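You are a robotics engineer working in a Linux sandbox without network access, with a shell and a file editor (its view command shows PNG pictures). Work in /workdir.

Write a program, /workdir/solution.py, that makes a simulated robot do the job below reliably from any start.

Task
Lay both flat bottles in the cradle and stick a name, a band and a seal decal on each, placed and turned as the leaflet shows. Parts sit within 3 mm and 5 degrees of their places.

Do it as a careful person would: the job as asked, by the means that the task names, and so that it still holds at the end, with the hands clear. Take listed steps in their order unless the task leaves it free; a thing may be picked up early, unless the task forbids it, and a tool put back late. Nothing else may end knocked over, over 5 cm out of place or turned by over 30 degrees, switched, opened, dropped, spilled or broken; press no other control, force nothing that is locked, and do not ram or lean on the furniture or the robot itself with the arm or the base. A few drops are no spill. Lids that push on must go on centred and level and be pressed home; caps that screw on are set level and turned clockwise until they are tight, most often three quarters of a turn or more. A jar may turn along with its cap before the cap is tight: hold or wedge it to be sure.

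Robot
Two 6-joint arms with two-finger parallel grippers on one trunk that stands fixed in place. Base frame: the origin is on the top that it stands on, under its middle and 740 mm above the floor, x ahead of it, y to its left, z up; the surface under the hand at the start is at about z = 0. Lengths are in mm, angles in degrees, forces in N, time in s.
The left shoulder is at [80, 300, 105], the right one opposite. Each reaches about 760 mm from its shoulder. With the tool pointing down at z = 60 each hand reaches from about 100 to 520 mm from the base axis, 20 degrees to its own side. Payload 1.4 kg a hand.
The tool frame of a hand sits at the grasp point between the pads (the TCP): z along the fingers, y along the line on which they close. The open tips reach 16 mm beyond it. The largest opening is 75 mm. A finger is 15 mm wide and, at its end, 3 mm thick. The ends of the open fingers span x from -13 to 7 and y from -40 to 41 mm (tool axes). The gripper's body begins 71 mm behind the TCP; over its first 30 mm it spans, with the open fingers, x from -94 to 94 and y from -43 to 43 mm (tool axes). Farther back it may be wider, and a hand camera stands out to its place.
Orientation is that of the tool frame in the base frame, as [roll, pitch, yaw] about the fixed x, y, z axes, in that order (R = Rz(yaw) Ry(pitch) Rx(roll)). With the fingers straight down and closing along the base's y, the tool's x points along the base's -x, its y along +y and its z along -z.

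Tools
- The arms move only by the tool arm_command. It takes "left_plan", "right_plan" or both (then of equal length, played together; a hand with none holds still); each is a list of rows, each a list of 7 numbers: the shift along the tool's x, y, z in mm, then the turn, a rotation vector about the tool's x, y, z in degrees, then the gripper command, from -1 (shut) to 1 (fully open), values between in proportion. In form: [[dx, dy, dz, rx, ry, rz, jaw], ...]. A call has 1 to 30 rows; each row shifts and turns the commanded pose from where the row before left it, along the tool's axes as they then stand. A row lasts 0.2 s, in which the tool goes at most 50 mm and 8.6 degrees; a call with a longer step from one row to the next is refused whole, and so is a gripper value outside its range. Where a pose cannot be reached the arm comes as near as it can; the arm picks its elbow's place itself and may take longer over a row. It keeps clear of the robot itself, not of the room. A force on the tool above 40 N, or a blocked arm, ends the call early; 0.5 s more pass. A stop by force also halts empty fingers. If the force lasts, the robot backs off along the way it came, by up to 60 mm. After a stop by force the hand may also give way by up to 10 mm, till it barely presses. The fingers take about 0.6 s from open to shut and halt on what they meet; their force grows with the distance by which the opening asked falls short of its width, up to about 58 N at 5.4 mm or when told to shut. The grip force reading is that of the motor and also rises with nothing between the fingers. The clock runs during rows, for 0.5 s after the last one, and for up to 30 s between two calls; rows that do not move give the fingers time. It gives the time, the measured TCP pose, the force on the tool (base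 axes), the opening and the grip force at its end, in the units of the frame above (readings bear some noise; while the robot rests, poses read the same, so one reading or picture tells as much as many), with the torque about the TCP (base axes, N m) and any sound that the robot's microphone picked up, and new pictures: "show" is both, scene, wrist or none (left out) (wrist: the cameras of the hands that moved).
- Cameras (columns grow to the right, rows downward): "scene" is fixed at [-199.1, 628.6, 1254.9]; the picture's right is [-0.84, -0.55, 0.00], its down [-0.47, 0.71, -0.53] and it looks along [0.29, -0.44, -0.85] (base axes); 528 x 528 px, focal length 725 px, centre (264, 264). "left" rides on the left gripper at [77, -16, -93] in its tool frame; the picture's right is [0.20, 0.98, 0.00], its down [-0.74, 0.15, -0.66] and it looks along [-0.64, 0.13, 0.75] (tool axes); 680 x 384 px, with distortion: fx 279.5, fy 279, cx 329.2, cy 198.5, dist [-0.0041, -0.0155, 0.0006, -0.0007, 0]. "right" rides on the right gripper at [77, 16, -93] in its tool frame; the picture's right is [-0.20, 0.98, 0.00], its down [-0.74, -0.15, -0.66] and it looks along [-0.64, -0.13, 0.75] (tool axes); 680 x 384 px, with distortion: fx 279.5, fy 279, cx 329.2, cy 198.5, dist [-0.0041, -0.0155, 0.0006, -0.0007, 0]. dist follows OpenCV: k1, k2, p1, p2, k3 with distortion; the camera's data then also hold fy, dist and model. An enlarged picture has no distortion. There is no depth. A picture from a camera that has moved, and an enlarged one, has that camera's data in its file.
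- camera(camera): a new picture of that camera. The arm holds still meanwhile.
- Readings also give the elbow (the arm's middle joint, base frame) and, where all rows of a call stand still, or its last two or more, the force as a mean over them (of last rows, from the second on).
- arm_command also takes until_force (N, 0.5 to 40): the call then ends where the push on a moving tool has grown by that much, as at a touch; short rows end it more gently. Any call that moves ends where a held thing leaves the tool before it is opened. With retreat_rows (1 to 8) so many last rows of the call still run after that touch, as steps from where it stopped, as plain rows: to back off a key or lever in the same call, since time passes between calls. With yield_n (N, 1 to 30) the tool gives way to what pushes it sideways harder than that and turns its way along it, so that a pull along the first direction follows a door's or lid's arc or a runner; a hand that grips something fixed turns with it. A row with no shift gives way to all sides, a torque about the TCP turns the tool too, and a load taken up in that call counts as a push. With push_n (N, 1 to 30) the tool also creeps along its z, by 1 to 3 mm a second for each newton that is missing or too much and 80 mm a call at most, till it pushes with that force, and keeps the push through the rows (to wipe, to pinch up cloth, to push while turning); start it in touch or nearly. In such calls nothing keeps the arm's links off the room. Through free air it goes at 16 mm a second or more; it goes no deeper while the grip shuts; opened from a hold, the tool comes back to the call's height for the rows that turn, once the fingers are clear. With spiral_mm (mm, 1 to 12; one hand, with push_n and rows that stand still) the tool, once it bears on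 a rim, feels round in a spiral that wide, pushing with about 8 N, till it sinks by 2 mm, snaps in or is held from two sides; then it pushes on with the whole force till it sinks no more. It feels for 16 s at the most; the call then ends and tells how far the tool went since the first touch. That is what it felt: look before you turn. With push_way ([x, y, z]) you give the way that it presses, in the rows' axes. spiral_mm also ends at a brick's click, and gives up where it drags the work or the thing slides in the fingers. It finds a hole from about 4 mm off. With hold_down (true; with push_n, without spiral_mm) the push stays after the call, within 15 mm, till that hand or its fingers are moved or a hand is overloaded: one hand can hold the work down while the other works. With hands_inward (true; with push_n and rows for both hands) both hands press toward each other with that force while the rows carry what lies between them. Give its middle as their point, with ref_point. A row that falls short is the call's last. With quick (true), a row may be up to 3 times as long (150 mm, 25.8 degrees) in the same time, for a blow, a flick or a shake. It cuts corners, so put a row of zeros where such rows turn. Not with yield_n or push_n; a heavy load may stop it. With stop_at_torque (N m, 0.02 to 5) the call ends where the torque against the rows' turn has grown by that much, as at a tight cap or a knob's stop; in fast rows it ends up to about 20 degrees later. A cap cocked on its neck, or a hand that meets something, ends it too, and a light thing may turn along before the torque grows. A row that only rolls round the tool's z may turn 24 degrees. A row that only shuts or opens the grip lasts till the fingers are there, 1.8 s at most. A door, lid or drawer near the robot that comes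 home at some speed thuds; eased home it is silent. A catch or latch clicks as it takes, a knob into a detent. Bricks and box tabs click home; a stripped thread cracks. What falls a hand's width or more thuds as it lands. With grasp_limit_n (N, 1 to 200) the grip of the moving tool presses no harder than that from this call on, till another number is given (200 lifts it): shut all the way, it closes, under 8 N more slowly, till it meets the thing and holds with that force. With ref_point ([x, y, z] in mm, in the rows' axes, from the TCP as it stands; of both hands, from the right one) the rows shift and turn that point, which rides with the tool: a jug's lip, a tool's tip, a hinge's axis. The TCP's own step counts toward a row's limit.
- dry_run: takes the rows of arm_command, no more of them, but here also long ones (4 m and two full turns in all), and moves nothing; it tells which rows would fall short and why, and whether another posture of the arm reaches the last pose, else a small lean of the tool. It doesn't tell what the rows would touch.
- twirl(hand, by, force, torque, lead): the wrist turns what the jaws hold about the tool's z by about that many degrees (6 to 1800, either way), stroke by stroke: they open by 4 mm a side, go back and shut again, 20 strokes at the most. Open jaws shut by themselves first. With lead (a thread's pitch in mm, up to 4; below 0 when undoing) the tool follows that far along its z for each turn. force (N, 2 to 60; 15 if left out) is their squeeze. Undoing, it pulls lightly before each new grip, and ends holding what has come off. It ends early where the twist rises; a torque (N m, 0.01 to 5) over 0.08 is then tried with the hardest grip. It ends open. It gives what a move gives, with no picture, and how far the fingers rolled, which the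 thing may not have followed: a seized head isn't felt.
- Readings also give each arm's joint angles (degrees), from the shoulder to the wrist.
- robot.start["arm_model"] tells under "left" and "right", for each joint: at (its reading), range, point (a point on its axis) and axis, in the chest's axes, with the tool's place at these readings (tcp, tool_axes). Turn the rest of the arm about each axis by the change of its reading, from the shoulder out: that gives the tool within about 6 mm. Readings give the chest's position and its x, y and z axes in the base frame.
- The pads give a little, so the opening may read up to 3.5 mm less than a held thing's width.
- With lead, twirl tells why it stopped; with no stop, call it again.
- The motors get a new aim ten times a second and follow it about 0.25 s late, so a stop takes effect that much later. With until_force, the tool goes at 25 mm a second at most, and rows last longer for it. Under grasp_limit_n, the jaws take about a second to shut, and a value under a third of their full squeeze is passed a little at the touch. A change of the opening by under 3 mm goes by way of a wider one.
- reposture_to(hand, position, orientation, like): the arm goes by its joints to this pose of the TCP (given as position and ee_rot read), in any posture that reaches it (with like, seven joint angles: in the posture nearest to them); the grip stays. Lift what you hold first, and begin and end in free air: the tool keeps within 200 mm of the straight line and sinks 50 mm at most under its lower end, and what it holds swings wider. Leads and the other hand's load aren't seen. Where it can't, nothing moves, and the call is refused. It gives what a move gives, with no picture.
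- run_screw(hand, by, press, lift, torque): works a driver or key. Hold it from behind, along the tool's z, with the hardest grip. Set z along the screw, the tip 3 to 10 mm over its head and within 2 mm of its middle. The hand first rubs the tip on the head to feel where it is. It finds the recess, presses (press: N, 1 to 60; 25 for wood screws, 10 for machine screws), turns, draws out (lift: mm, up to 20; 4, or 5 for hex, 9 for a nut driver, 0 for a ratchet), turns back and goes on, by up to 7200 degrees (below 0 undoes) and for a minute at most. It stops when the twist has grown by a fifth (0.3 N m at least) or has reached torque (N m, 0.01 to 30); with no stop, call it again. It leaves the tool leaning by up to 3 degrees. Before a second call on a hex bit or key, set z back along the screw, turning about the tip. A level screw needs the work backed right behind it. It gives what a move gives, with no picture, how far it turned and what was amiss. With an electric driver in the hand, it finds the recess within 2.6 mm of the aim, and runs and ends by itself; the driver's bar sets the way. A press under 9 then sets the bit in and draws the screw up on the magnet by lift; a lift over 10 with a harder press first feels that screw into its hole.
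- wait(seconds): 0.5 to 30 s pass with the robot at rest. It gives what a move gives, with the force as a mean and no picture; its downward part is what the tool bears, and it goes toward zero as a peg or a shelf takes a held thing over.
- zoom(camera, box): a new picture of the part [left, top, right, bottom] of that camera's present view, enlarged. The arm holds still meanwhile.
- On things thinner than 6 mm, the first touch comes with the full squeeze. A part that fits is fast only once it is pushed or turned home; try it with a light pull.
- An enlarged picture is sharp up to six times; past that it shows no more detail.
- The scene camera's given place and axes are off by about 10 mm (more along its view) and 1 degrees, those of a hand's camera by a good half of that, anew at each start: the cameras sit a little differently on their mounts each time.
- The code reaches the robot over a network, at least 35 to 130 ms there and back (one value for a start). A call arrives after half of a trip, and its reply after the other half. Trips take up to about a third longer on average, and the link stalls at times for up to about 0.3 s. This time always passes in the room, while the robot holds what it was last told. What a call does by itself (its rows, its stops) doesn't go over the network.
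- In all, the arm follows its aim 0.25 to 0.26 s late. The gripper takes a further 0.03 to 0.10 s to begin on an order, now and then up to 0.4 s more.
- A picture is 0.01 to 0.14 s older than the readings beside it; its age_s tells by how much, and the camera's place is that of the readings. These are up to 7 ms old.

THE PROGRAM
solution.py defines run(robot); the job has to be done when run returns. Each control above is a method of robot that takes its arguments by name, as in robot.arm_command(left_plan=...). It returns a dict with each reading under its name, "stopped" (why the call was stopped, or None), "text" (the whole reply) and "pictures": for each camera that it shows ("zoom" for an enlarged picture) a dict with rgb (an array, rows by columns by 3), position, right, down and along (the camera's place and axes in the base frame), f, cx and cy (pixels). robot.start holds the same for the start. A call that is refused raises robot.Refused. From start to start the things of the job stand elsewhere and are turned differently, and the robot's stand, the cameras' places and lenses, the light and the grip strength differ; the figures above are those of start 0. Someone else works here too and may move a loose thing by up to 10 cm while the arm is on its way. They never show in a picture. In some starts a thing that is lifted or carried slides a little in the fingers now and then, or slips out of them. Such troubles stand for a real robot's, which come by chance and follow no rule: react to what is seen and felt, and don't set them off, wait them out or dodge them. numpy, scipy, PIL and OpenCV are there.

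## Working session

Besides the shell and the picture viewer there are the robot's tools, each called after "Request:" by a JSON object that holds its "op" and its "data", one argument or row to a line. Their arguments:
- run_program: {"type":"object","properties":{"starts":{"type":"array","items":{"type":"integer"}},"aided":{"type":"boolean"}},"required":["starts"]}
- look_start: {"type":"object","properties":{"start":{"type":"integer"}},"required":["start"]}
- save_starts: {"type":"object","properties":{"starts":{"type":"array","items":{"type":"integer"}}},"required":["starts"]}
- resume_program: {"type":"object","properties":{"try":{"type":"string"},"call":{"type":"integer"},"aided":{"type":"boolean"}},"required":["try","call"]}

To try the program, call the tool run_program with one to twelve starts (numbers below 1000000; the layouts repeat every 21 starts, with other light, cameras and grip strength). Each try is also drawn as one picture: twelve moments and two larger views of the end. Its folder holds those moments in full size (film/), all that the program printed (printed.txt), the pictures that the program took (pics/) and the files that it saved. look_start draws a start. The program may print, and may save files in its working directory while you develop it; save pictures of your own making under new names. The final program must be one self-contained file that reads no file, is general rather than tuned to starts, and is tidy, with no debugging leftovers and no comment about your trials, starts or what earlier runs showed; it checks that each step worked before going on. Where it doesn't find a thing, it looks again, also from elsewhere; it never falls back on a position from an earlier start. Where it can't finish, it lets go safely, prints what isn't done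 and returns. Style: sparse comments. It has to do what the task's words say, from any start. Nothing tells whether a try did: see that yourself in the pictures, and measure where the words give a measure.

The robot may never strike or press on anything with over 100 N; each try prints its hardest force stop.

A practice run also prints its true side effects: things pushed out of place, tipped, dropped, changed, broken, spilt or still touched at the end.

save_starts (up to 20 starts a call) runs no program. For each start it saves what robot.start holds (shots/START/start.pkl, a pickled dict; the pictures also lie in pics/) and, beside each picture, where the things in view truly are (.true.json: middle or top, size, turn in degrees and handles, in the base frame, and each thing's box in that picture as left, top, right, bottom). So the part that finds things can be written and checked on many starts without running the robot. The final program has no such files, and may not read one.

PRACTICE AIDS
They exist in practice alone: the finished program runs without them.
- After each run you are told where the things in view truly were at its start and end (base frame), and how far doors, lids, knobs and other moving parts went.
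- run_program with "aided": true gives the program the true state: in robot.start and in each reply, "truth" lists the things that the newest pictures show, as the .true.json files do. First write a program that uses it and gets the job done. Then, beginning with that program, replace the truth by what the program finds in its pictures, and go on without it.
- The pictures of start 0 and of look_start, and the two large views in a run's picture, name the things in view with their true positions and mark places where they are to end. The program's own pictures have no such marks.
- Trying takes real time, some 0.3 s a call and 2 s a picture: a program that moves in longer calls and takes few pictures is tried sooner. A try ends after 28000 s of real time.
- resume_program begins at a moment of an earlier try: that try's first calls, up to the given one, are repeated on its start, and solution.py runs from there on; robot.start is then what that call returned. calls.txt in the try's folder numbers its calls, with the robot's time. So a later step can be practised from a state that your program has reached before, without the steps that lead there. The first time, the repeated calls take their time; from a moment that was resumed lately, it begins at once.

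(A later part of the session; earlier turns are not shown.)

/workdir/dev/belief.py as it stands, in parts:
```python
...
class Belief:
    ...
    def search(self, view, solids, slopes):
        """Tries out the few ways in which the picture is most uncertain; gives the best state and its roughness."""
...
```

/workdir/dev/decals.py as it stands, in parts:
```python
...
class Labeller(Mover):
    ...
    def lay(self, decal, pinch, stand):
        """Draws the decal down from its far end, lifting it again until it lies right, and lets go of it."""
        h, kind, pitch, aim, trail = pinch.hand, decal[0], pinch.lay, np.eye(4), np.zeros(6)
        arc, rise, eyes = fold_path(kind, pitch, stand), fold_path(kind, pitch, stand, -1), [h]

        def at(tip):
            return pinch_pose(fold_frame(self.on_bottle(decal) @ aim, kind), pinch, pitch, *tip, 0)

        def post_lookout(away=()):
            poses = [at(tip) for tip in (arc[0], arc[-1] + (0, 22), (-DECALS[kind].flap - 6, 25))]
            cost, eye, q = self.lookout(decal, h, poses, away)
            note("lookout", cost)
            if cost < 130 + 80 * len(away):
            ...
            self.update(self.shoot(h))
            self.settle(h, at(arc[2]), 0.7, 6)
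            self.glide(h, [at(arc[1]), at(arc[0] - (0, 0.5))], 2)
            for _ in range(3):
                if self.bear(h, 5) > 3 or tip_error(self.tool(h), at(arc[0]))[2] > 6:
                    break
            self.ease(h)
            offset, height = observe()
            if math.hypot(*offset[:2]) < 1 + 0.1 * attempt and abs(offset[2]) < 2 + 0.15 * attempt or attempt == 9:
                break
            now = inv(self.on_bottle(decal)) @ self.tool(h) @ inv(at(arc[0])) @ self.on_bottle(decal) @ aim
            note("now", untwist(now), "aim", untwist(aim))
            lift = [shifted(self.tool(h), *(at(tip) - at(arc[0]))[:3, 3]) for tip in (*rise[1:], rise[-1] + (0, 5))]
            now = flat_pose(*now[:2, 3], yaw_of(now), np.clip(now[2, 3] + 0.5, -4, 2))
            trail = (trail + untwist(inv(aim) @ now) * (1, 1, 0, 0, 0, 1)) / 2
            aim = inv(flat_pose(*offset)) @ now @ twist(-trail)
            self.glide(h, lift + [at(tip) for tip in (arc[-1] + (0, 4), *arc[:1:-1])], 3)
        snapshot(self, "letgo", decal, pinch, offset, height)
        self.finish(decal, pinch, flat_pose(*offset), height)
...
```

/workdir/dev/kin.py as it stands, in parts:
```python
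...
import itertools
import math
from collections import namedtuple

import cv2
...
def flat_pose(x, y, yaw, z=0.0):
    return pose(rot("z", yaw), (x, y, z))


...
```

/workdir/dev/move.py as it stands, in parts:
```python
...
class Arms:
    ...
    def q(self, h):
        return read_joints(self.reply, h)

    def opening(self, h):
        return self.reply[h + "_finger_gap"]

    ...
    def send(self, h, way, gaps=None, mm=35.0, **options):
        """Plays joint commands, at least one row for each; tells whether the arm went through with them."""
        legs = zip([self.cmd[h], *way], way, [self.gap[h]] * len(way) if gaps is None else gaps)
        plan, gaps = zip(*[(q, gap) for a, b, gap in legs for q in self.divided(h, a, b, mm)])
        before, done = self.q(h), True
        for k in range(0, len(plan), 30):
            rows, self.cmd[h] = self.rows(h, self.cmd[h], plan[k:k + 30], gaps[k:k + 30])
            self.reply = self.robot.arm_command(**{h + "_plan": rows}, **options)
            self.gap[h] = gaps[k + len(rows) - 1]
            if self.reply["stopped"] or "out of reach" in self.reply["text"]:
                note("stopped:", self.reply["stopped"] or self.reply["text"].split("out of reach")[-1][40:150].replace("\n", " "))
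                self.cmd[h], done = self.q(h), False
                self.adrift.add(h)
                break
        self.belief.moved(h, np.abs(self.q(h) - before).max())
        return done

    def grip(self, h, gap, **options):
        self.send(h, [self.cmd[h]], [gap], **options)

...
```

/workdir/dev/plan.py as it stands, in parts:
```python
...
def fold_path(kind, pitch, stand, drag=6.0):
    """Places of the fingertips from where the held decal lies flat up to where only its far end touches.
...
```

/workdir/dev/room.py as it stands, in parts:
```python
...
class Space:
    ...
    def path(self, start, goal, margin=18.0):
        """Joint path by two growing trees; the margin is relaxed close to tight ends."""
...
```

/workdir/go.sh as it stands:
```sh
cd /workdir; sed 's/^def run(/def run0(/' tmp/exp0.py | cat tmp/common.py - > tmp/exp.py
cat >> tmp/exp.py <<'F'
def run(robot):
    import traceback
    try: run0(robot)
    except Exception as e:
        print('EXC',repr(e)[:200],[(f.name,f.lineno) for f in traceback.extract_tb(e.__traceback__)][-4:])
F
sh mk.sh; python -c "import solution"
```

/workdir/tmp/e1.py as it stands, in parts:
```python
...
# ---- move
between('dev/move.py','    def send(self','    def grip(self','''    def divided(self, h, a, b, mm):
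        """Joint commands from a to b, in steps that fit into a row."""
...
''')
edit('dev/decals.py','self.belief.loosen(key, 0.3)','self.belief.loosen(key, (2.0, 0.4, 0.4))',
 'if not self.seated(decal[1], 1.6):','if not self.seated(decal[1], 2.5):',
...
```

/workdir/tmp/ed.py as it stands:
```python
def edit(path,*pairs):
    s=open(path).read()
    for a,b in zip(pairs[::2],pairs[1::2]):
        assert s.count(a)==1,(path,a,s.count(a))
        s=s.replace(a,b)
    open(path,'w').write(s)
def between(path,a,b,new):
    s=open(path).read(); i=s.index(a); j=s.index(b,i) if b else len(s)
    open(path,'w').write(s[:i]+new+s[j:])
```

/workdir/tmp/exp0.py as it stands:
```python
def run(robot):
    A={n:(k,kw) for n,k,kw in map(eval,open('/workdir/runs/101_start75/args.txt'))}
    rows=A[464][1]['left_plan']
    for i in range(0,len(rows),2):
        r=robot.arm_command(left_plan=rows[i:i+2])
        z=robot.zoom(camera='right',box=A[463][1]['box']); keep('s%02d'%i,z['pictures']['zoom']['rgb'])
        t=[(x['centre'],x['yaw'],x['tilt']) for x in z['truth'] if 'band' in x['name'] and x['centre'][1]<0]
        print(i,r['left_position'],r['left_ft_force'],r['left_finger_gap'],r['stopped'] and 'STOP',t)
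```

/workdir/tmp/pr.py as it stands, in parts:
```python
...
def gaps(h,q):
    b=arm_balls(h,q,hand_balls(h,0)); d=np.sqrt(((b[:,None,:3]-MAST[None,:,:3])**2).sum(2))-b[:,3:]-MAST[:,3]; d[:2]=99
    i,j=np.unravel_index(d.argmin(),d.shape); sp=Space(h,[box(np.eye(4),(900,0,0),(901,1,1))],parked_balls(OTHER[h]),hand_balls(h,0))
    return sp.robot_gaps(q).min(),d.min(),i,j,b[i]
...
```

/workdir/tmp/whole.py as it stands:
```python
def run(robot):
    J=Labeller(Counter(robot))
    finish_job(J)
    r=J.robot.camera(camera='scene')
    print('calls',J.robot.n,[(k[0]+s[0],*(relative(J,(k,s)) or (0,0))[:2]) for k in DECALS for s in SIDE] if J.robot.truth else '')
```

View /workdir/tmp/a.png

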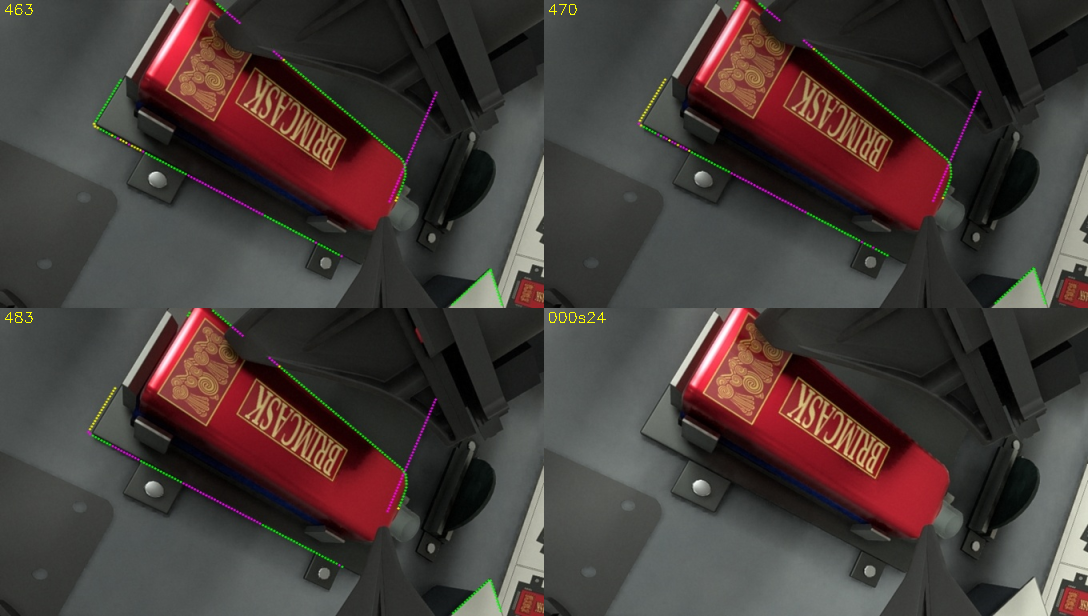

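```bash
cd /workdir && cat > tmp/e.py <<'E'
import sys; sys.path.insert(0,'tmp')
from ed import *
edit('dev/kin.py','import math\n','import math\nimport re\n')
edit('dev/move.py','''        """Plays joint commands, at least one row for each; tells whether the arm went through with them."""
''','''        """Plays joint commands, at least one row for each; tells whether the arm went through with them.

        The robot may take a bending decal for one that has left the fingers, so that stop doesn't end the move."""
''','''        before, done = self.q(h), True
''','''        before, done, pinching = self.q(h), True, self.opening(h) < 3
''','''                self.adrift.add(h)
                break
''','''                self.adrift.add(h)
                alarm = re.search(r"row (\\d+).*left the tool", self.reply["stopped"] or "")
                if alarm and pinching:
                    k += max(int(alarm[1]), 1)
                    done = k >= len(plan) or self.send(h, plan[k:] + plan[-1:], gaps[k:] + gaps[-1:], mm, **options)
                break
''')
edit('dev/decals.py','pinch.lay, np.eye(4), np.zeros(6)','pinch.lay, flat_pose(-1.1, 0, 0), np.zeros(6)',
'''            if math.hypot(*offset[:2]) < 1 + 0.1 * attempt and abs(offset[2]) < 2 + 0.15 * attempt or attempt == 9:
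                break
''','''            near = math.hypot(*offset[:2]) < 1.4 + 0.1 * attempt and abs(offset[2]) < 2.4 + 0.15 * attempt
            if near or attempt == 9 or attempt and np.abs(offset - before).max() < 0.25:
                break
            before = offset
''')
E
python tmp/e.py; grep -n "before" dev/decals.py; cat dev/feeders.py
```

```text
149:            if near or attempt == 9 or attempt and np.abs(offset - before).max() < 0.25:
151:            before = offset


# ---------------------------------------------------------------- the feeders

Hold = namedtuple("Hold", "hand end tilt")
Push = namedtuple("Push", "hand spot")
HOLDS = [Hold(h, end, tilt) for tilt in (55, 65, 45) for h in SIDE for end in (1, -1)]
FEEDER_FOOT = np.array([(x, y, 0) for x in np.linspace(-25, 39, 5) for y in np.linspace(-65, 65, 9)])
FEEDER_BRIM = np.array([(-62, y, 0) for y in (-45, -20, 5, 30, 55)] + [(-41, -66, 0), (-41, 66, 0)])
POSTS = np.array([(0, 0, 0, 45), (60, 300, 0, 55), (60, -300, 0, 55)])
# spots on a feeder's plain walls, their x pointing into it
WALL_SPOTS = [flat_pose(39.5, y, 180, 22) for y in (-47, 47)] + [
    flat_pose(x, 65 * end, -90 * end, 22) for x in (-13, 7, 27) for end in (1, -1)]
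MOST_LAG = np.array([6, 6, 6, 22, 22, 14])


def hold_pose(feeder, hold, out=0.0, back=0.0):
    """The fingers reach round one end of a feeder's body, under the plate that juts out over it."""
    depth, tilt = 34 - 0.3 * hold.tilt, math.radians(hold.tilt)
    height = min(40, 65 - (depth + 1) * math.tan(tilt) - 7 / math.cos(tilt))
    R = rot("z", -90 * hold.end) @ rot("y", 90 + hold.tilt) @ rot("z", 180)
    return feeder @ pose(R, (7, hold.end * (65 - depth + out), height) - R @ (TIP + (0, 0, back)))


def astray(T, home):
    """How far a thing is from its home, as a share of what still counts as in its place."""
    return max(np.divide(apart(T, home), (50, 30)))


def stages(start, goal):
    n = int(max(np.divide(apart(start, goal), (15, 8)))) + 1
    return [between(start, goal, k / n) for k in range(n + 1)]


def pushed(start, spot, mm):
    """Places through which a feeder goes as a fingertip pushes square on its wall at a spot."""
    places, way = [start], spot[:3, 0]
    turn = np.cross(spot[:3, 3] - (7, 0, 0), way)[2] / (63 + 23 * abs(way[1])) ** 2
    for _ in range(int(mm / 8)):
        places.append(places[-1] @ flat_pose(*8 * way[:2], math.degrees(8 * turn)))
    return places


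class Mover(Loader):
    """Slides a feeder to where its decals are in reach, and back again."""

    def __init__(self, robot):
        super().__init__(robot)
        self.homes, self.failed = {}, []

    def floor_gap(self, key, T):
        """How far a feeder at T keeps from all else on the table."""
        thing = self.belief.thing
        plots = [(thing(CRADLE), (-96, -112), (92, 112)), (thing(CRADLE), (135, -73), (165, 73))]
        plots += [(thing(CRADLE), (x - 13, -136), (x + 13, 136)) for x in (-60, 60)]
        plots += [(flat_pose(60, 300 * s, 0), (-40, -102), (40, 102)) for s in (1, -1)]
        plots.append((flat_pose(345, 0, 0), (0, -420), (300, 420)) if self.leaflet is None
                     else (self.leaflet, (-10, -218), (300, 218)))
        sizes = {"feeder": ((-62, -66), (41, 66)), "bottle": ((-87, -29), (87, 29))}
        plots += [(thing(other), *sizes[other[0]]) for other in self.things() if other not in (key, CRADLE)]
        gaps = [ball_gaps(np.c_[apply(T, FEEDER_BRIM), FEEDER_BRIM[:, 2]], POSTS).min()]
        for frame, low, high in plots:
            p = apply(inv(frame) @ T, FEEDER_FOOT)[:, :2]
            gaps.append(np.linalg.norm(np.maximum(np.maximum(low - p, p - high), 0), axis=1).min())
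        return min(gaps)

    def free_way(self, key, places):
        need = np.clip(self.floor_gap(key, places[0]) - 3, 0.5, 6)
        return all(self.floor_gap(key, T) > need for T in places[:0:-1])

    def choose_hold(self, key, places, limit, holds=HOLDS):
        """The least awkward hold in which a hand can take a feeder through the places, and its cost."""
        best = (limit, None)
        for hold in holds:
            steps = [(hold_pose(T, hold, *off), 75) for T in places for off in ((0, 0), (10, 40))]
            strain = self.strain(hold.hand, steps, key) if best[0] > 0 and self.failed.count((key, hold)) < 2 else None
            if strain is not None and strain < best[0]:
                best = strain, hold
        return best

    def lead(self, h, T, tries):
        """Drives a loaded arm to a true pose by leading it the more the farther it stays behind."""
        for _ in range(tries):
            q, miss = self.q(h), tip_error(self.tool(h), T)
            note("   lead", miss.round(1), (self.cmd[h] - q).round(1), self.reply[h + "_ft_force"])
            if np.linalg.norm(miss[:3]) < 4 and abs(miss[5]) < 3:
                break
            lag = np.clip(self.cmd[h] - q + np.clip(self.belief.joints(h, T) - q, -5, 5), -MOST_LAG, MOST_LAG)
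            if not self.follow(h, [self.cmd[h], np.clip(q + lag, LIMITS[:, 0] + 1, LIMITS[:, 1] - 1)], 6):
                raise Trouble("the feeder doesn't slide")

    def close_in(self, h, key, gap, poses):
        """Goes through tool poses given in a feeder's frame, with a look before each."""
        self.park(OTHER[h])
        self.grip(h, gap)
        self.travel_to(h, self.belief.thing(key) @ poses[0])
        if not self.expect(h, key):
            raise Trouble("the feeder can't be made out")
        self.reach(h, self.belief.thing(key) @ poses[0], 4, 1.5, 3)
        for k in range(1, len(poses)):
            feeder = self.belief.thing(key)
            try:
                self.expect(h, key)
                if self.reach(h, self.belief.thing(key) @ poses[k], 4, 1.5, 3) > 5:
                    raise Trouble("the hand doesn't get to the feeder")
            except Trouble:
                self.glide(h, [feeder @ T for T in poses[k - 1::-1]], 5)
                raise
        self.homes.setdefault(key, self.belief.thing(key))

    def relax(self, h, key, grip):
        """Takes the load off the hand, and takes the feeder to have come along with it."""
        self.ease(h)
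        T = self.tool(h) @ inv(grip)
        self.belief.set(key, (5, 5, 5), (*T[:2, 3], yaw_of(T)))
        note("  conveyed", self.belief.x[self.belief.at[key]], truth(self, "feeder"))

    def drag(self, key, hold, goal):
        """The arm bends under the load, so the hand is led on a little beyond each place."""
        h, poses = hold.hand, [hold_pose(np.eye(4), hold, *off) for off in ((10, 40), (10, 0), (0, 0))]
        self.close_in(h, key, 75, poses)
        start, grip = self.belief.thing(key), poses[2]
        try:
            self.grip(h, 0, grasp_limit_n=200)
            if not 60 < self.opening(h) < 71:
                raise Trouble("the feeder wasn't grasped")
            grip = inv(start) @ self.tool(h)
            way = [T @ grip for T in stages(start, goal)]
            run = (way[-1] - way[0])[:3, 3]
            for T in way[1:]:
                self.lead(h, shifted(T, *run * 4 / max(np.linalg.norm(run), 10) + (0, 0, 3)), 5 if T is way[-1] else 2)
        finally:
            self.relax(h, key, grip)
            self.grip(h, 75)
            self.glide(h, [self.tool(h) @ inv(poses[2]) @ T for T in poses[1::-1]], 5)

    def nudge(self, key, push, mm, poses):
        """Pushes square on the wall, ever harder until the feeder slides."""
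        h, spot, newtons, gone = push.hand, WALL_SPOTS[push.spot], 2.5, 0.0
        self.close_in(h, key, 0, poses[:2])
        places, flex = pushed(self.belief.thing(key), spot, mm), 2 + 7 * self.failed.count((key, push))
        tips = np.array([apply(T @ poses[2], TIP)[:2] for T in places])
        run = tips[-1] - tips[0]
        try:
            for n in range(22):
                tip = apply(self.tool(h), TIP)[:2]
                k = int(np.argmin(np.linalg.norm(tips - tip, axis=1)))
                before, gone = gone, (tip - tips[0]) @ run / np.linalg.norm(run)
                note("   push", n, round(gone), k, (tip - tips[k]).round(), newtons, self.reply[h + "_ft_force"], tip_error(self.tool(h), places[k] @ poses[2])[2:].round(1))
                if gone > np.linalg.norm(run) + flex - 3 or np.linalg.norm(tip - tips[k]) > 18 + flex:
                    break
                newtons = min(newtons + 1.5 * (gone - before < 3), 21)
                force = newtons * (places[k] @ spot)[:3, 0]
                q = self.belief.joints(h, shifted(places[k] @ poses[2], *tip - tips[k]))
                if not self.follow(h, [self.cmd[h], bearing(h, q, force)], 6):
                    raise Trouble("the feeder doesn't slide")
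        finally:
            self.relax(h, key, poses[2])
            self.glide(h, [self.tool(h) @ inv(poses[2]) @ T for T in poses[1::-1]], 5)

    def slide(self, step, key, how, *arguments):
        """Drags or pushes a feeder, finds it anew, and notes the ways that don't move it."""
        before = self.belief.thing(key)
        try:
            step(key, how, *arguments)
        except Trouble as trouble:
            note("TROUBLE", trouble)
            self.free_hands()
        view = self.look_at(self.extent(key), 240, steep=40)
        self.belief.forget(key)
        self.scan(view, [key])
        self.locate(key)
        note("slid", how, np.array(apart(before, self.belief.thing(key))), self.belief.x[self.belief.at[key]], truth(self, "feeder"))
        if sum(apart(before, self.belief.thing(key))) < 7:
            self.failed.append((key, how))

    def choose_touch(self, key, spot, places):
        """A hand, and its poses in the feeder's frame on the way to pushing at a spot."""
        options = []
        for h, lean, roll, tilt in itertools.product(SIDE, (0, 20, -20), (0, 90, -90, 45, -45), (14, 22)):
            R = rot("x", lean) @ rot("y", 180 - tilt) @ rot("z", 180 + roll)
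            poses = [spot @ pose(R, off - R @ TIP) for off in ((-26, 0, 62), (-12, 0, 0), (-4, 0, 0))]
            strains = [self.supposing(key, T, self.strain, h, [(T @ P, 0) for P in poses[:2]]) for T in places]
            if None not in strains and max(strains) < 14:
                options.append((max(strains) + 0.2 * abs(lean), len(options), h, poses))
        return min(options)[2:] if options else None

    def choose_push(self, key, reach):
        """How to push a feeder that stands too near an arm's foot toward where that arm can get hold of it."""
        start, hold, goals = self.belief.thing(key), Hold(key[1], SIDE[key[1]], 60), []
        for x, y, yaw in itertools.product(range(-45, 46, 15), range(-60, 61, 15), range(-48, 13, 12)):
            T = flat_pose(start[0, 3] + x, start[1, 3] + y, yaw * hold.end)
            if self.floor_gap(key, T) > 6 and self.choose_hold(key, [T], 7, [hold])[1]:
                goals.append((*T[:2, 3], yaw_of(T)))
        spots = [n for n, spot in enumerate(WALL_SPOTS) if self.choose_touch(key, spot, [start])
                 and sum(self.failed.count((key, Push(h, n))) for h in SIDE) < 3]

        def rest(plan):
            T = plan[-1][0][-1]
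            return np.linalg.norm((np.array(goals) - (*T[:2, 3], yaw_of(T))) * (1, 1, 1.5), axis=1).min()

        def cost(plan):
            tight = sum(max(15 - self.floor_gap(key, places[-1]), 0) for places, *_ in plan)
            return max(rest(plan), 8) + sum(2 + len(places) / 2 for places, *_ in plan) + tight / 3

        def longer(plan):
            T = plan[-1][0][-1] if plan else start
            ways = [(pushed(T, WALL_SPOTS[n], mm + 8), n, mm) for n in spots for mm in (8, 16, 24, 32)]
            return [plan + [(places[:-1], n, mm)] for places, n, mm in ways if self.free_way(key, places)]

        plans, beam = [], [[]]
        for _ in range(3 if goals else 0):
            beam = sorted((more for plan in beam for more in longer(plan)), key=cost)[:10]
            plans += [plan for plan in beam if rest(plan) < reach]
        for (places, n, mm), *_ in sorted(plans, key=cost):
            touch = self.choose_touch(key, WALL_SPOTS[n], places[-1:] + [start])
            if touch:
                note("nudge", touch[0], WALL_SPOTS[n][:2, 3], mm, places[-1][:2, 3], yaw_of(places[-1]))
                return Push(touch[0], n), mm, touch[1]
        return None

    def effort(self, lays, limit):
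        """What it costs to take the decals from their feeder to the bottle; infinite beyond the limit."""
        total = sum(ways[0][0] for ways in lays.values())
        for decal, ways in lays.items():
            cost, pinch = self.choose_pinch(decal, ways, limit - total + ways[0][0])
            if pinch is None:
                return np.inf
            total += cost - ways[0][0]
        return total

    def better_place(self, key, lays, limit, strain):
        start, goals, best = self.belief.thing(key), [], (limit, None, None)
        for x, y, yaw in itertools.product(range(210, 345, 20), range(-75, 76, 25), range(-36, 37, 12)):
            goal = flat_pose(x, start[1, 3] + y, yaw)
            goals.append((np.dot(apart(start, goal), (0.08, 0.12)), goal))
        for price, goal in sorted(goals, key=lambda g: g[0]):
            places = stages(start, goal)
            if self.floor_gap(key, goal) > 12:
                cost = price + self.supposing(key, goal, self.effort, lays, best[0] - price)
                if cost < best[0] and self.free_way(key, places):
                    hold = self.choose_hold(key, [start, between(start, goal, 0.5), goal], strain)[1]
                    misses = [shifted(goal, x, y) for x in (-10, 10) for y in (-10, 10)]
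                    cost += 0.6 * self.choose_hold(key, misses, 50)[0] if hold else np.inf
                    if cost < best[0]:
                        best = cost, hold, goal
        note("better place", best[0], best[1], best[2] is not None and (best[2][:2, 3], yaw_of(best[2])))
        return best[1:]

    def present(self, side):
        """Slides a feeder to a better place if its decals are out of reach or hard to get at."""
        key = ("feeder", side)
        lays = {decal: self.ways_to_lay(decal) for decal, (feeder, _) in self.slots.items() if feeder == side}
        if not all(lays.values()):
            raise Trouble("no hand can reach the bottle")
        self.locate(key)
        for _ in range(10):
            effort = self.effort(lays, 300)
            strain, hold = self.choose_hold(key, [self.belief.thing(key)], 70)
            note("effort", side, effort, strain, self.belief.x[self.belief.at[key]])
            push = strain > 15 and effort > 170 and self.choose_push(key, effort / 12)
            if push:
                self.slide(self.nudge, key, *push)
                continue
            if hold:
                hold, goal = self.better_place(key, lays, min(effort - 30 - 4 * strain, 250), strain + 12)
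            if hold is None:
                return
            self.slide(self.drag, key, hold, goal)

    def put_back(self, key):
        """Slides a feeder back to where it stood, or as near to that as a hand can hold it. Tells if it is near."""
        home = self.homes[key]
        goals = [shifted(home @ flat_pose(0, 0, turn), x, y) for x in range(-30, 31, 6) for y in range(-30, 31, 10)
                 for turn in range(-20, 21, 5)]
        goals.sort(key=lambda T: astray(T, home) + 0.01 * sum(apart(T, home)))
        self.locate(key)
        for left in range(5, -1, -1):
            start = self.belief.thing(key)
            note("astray", key, astray(start, home))
            if astray(start, home) < 0.3 or not left:
                break
            least = self.choose_hold(key, [start], 50)[0]
            for limit, goal in itertools.product((4, 16) if astray(start, home) > 0.7 else (4,), goals):
                if astray(goal, home) < min(astray(start, home) - 0.15, 0.7):
                    hold = self.choose_hold(key, [start, between(start, goal, 0.5), goal], least + limit)[1]
                    if hold and self.free_way(key, stages(start, goal)):
                        self.slide(self.drag, key, hold, goal)
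                        break
            else:
                break
        return astray(start, home) < 0.9
```

```bash
cd /workdir && cat > tmp/e.py <<'E'
import sys; sys.path.insert(0,'tmp')
from ed import *
edit('dev/decals.py','''            near = math.hypot(*offset[:2]) < 1.4 + 0.1 * attempt and abs(offset[2]) < 2.4 + 0.15 * attempt
            if near or attempt == 9 or attempt and np.abs(offset - before).max() < 0.25:
                break
            before = offset
''','''            landings.append(offset)
            near = math.hypot(*offset[:2]) < 1.4 + 0.1 * attempt and abs(offset[2]) < 2.4 + 0.15 * attempt
            if near or attempt == 9 or attempt > 1 and np.ptp(landings[-3:], axis=0).max() < 0.3:
                break
''','''        arc, rise, eyes = fold_path(kind, pitch, stand), fold_path(kind, pitch, stand, -1), [h]
''','''        arc, rise, eyes, landings = fold_path(kind, pitch, stand), fold_path(kind, pitch, stand, -1), [h], []
''')
E
python tmp/e.py; cp tmp/whole.py tmp/exp0.py; sh go.sh; cp -r dev dev_bak5
```

```text
(no output)
```

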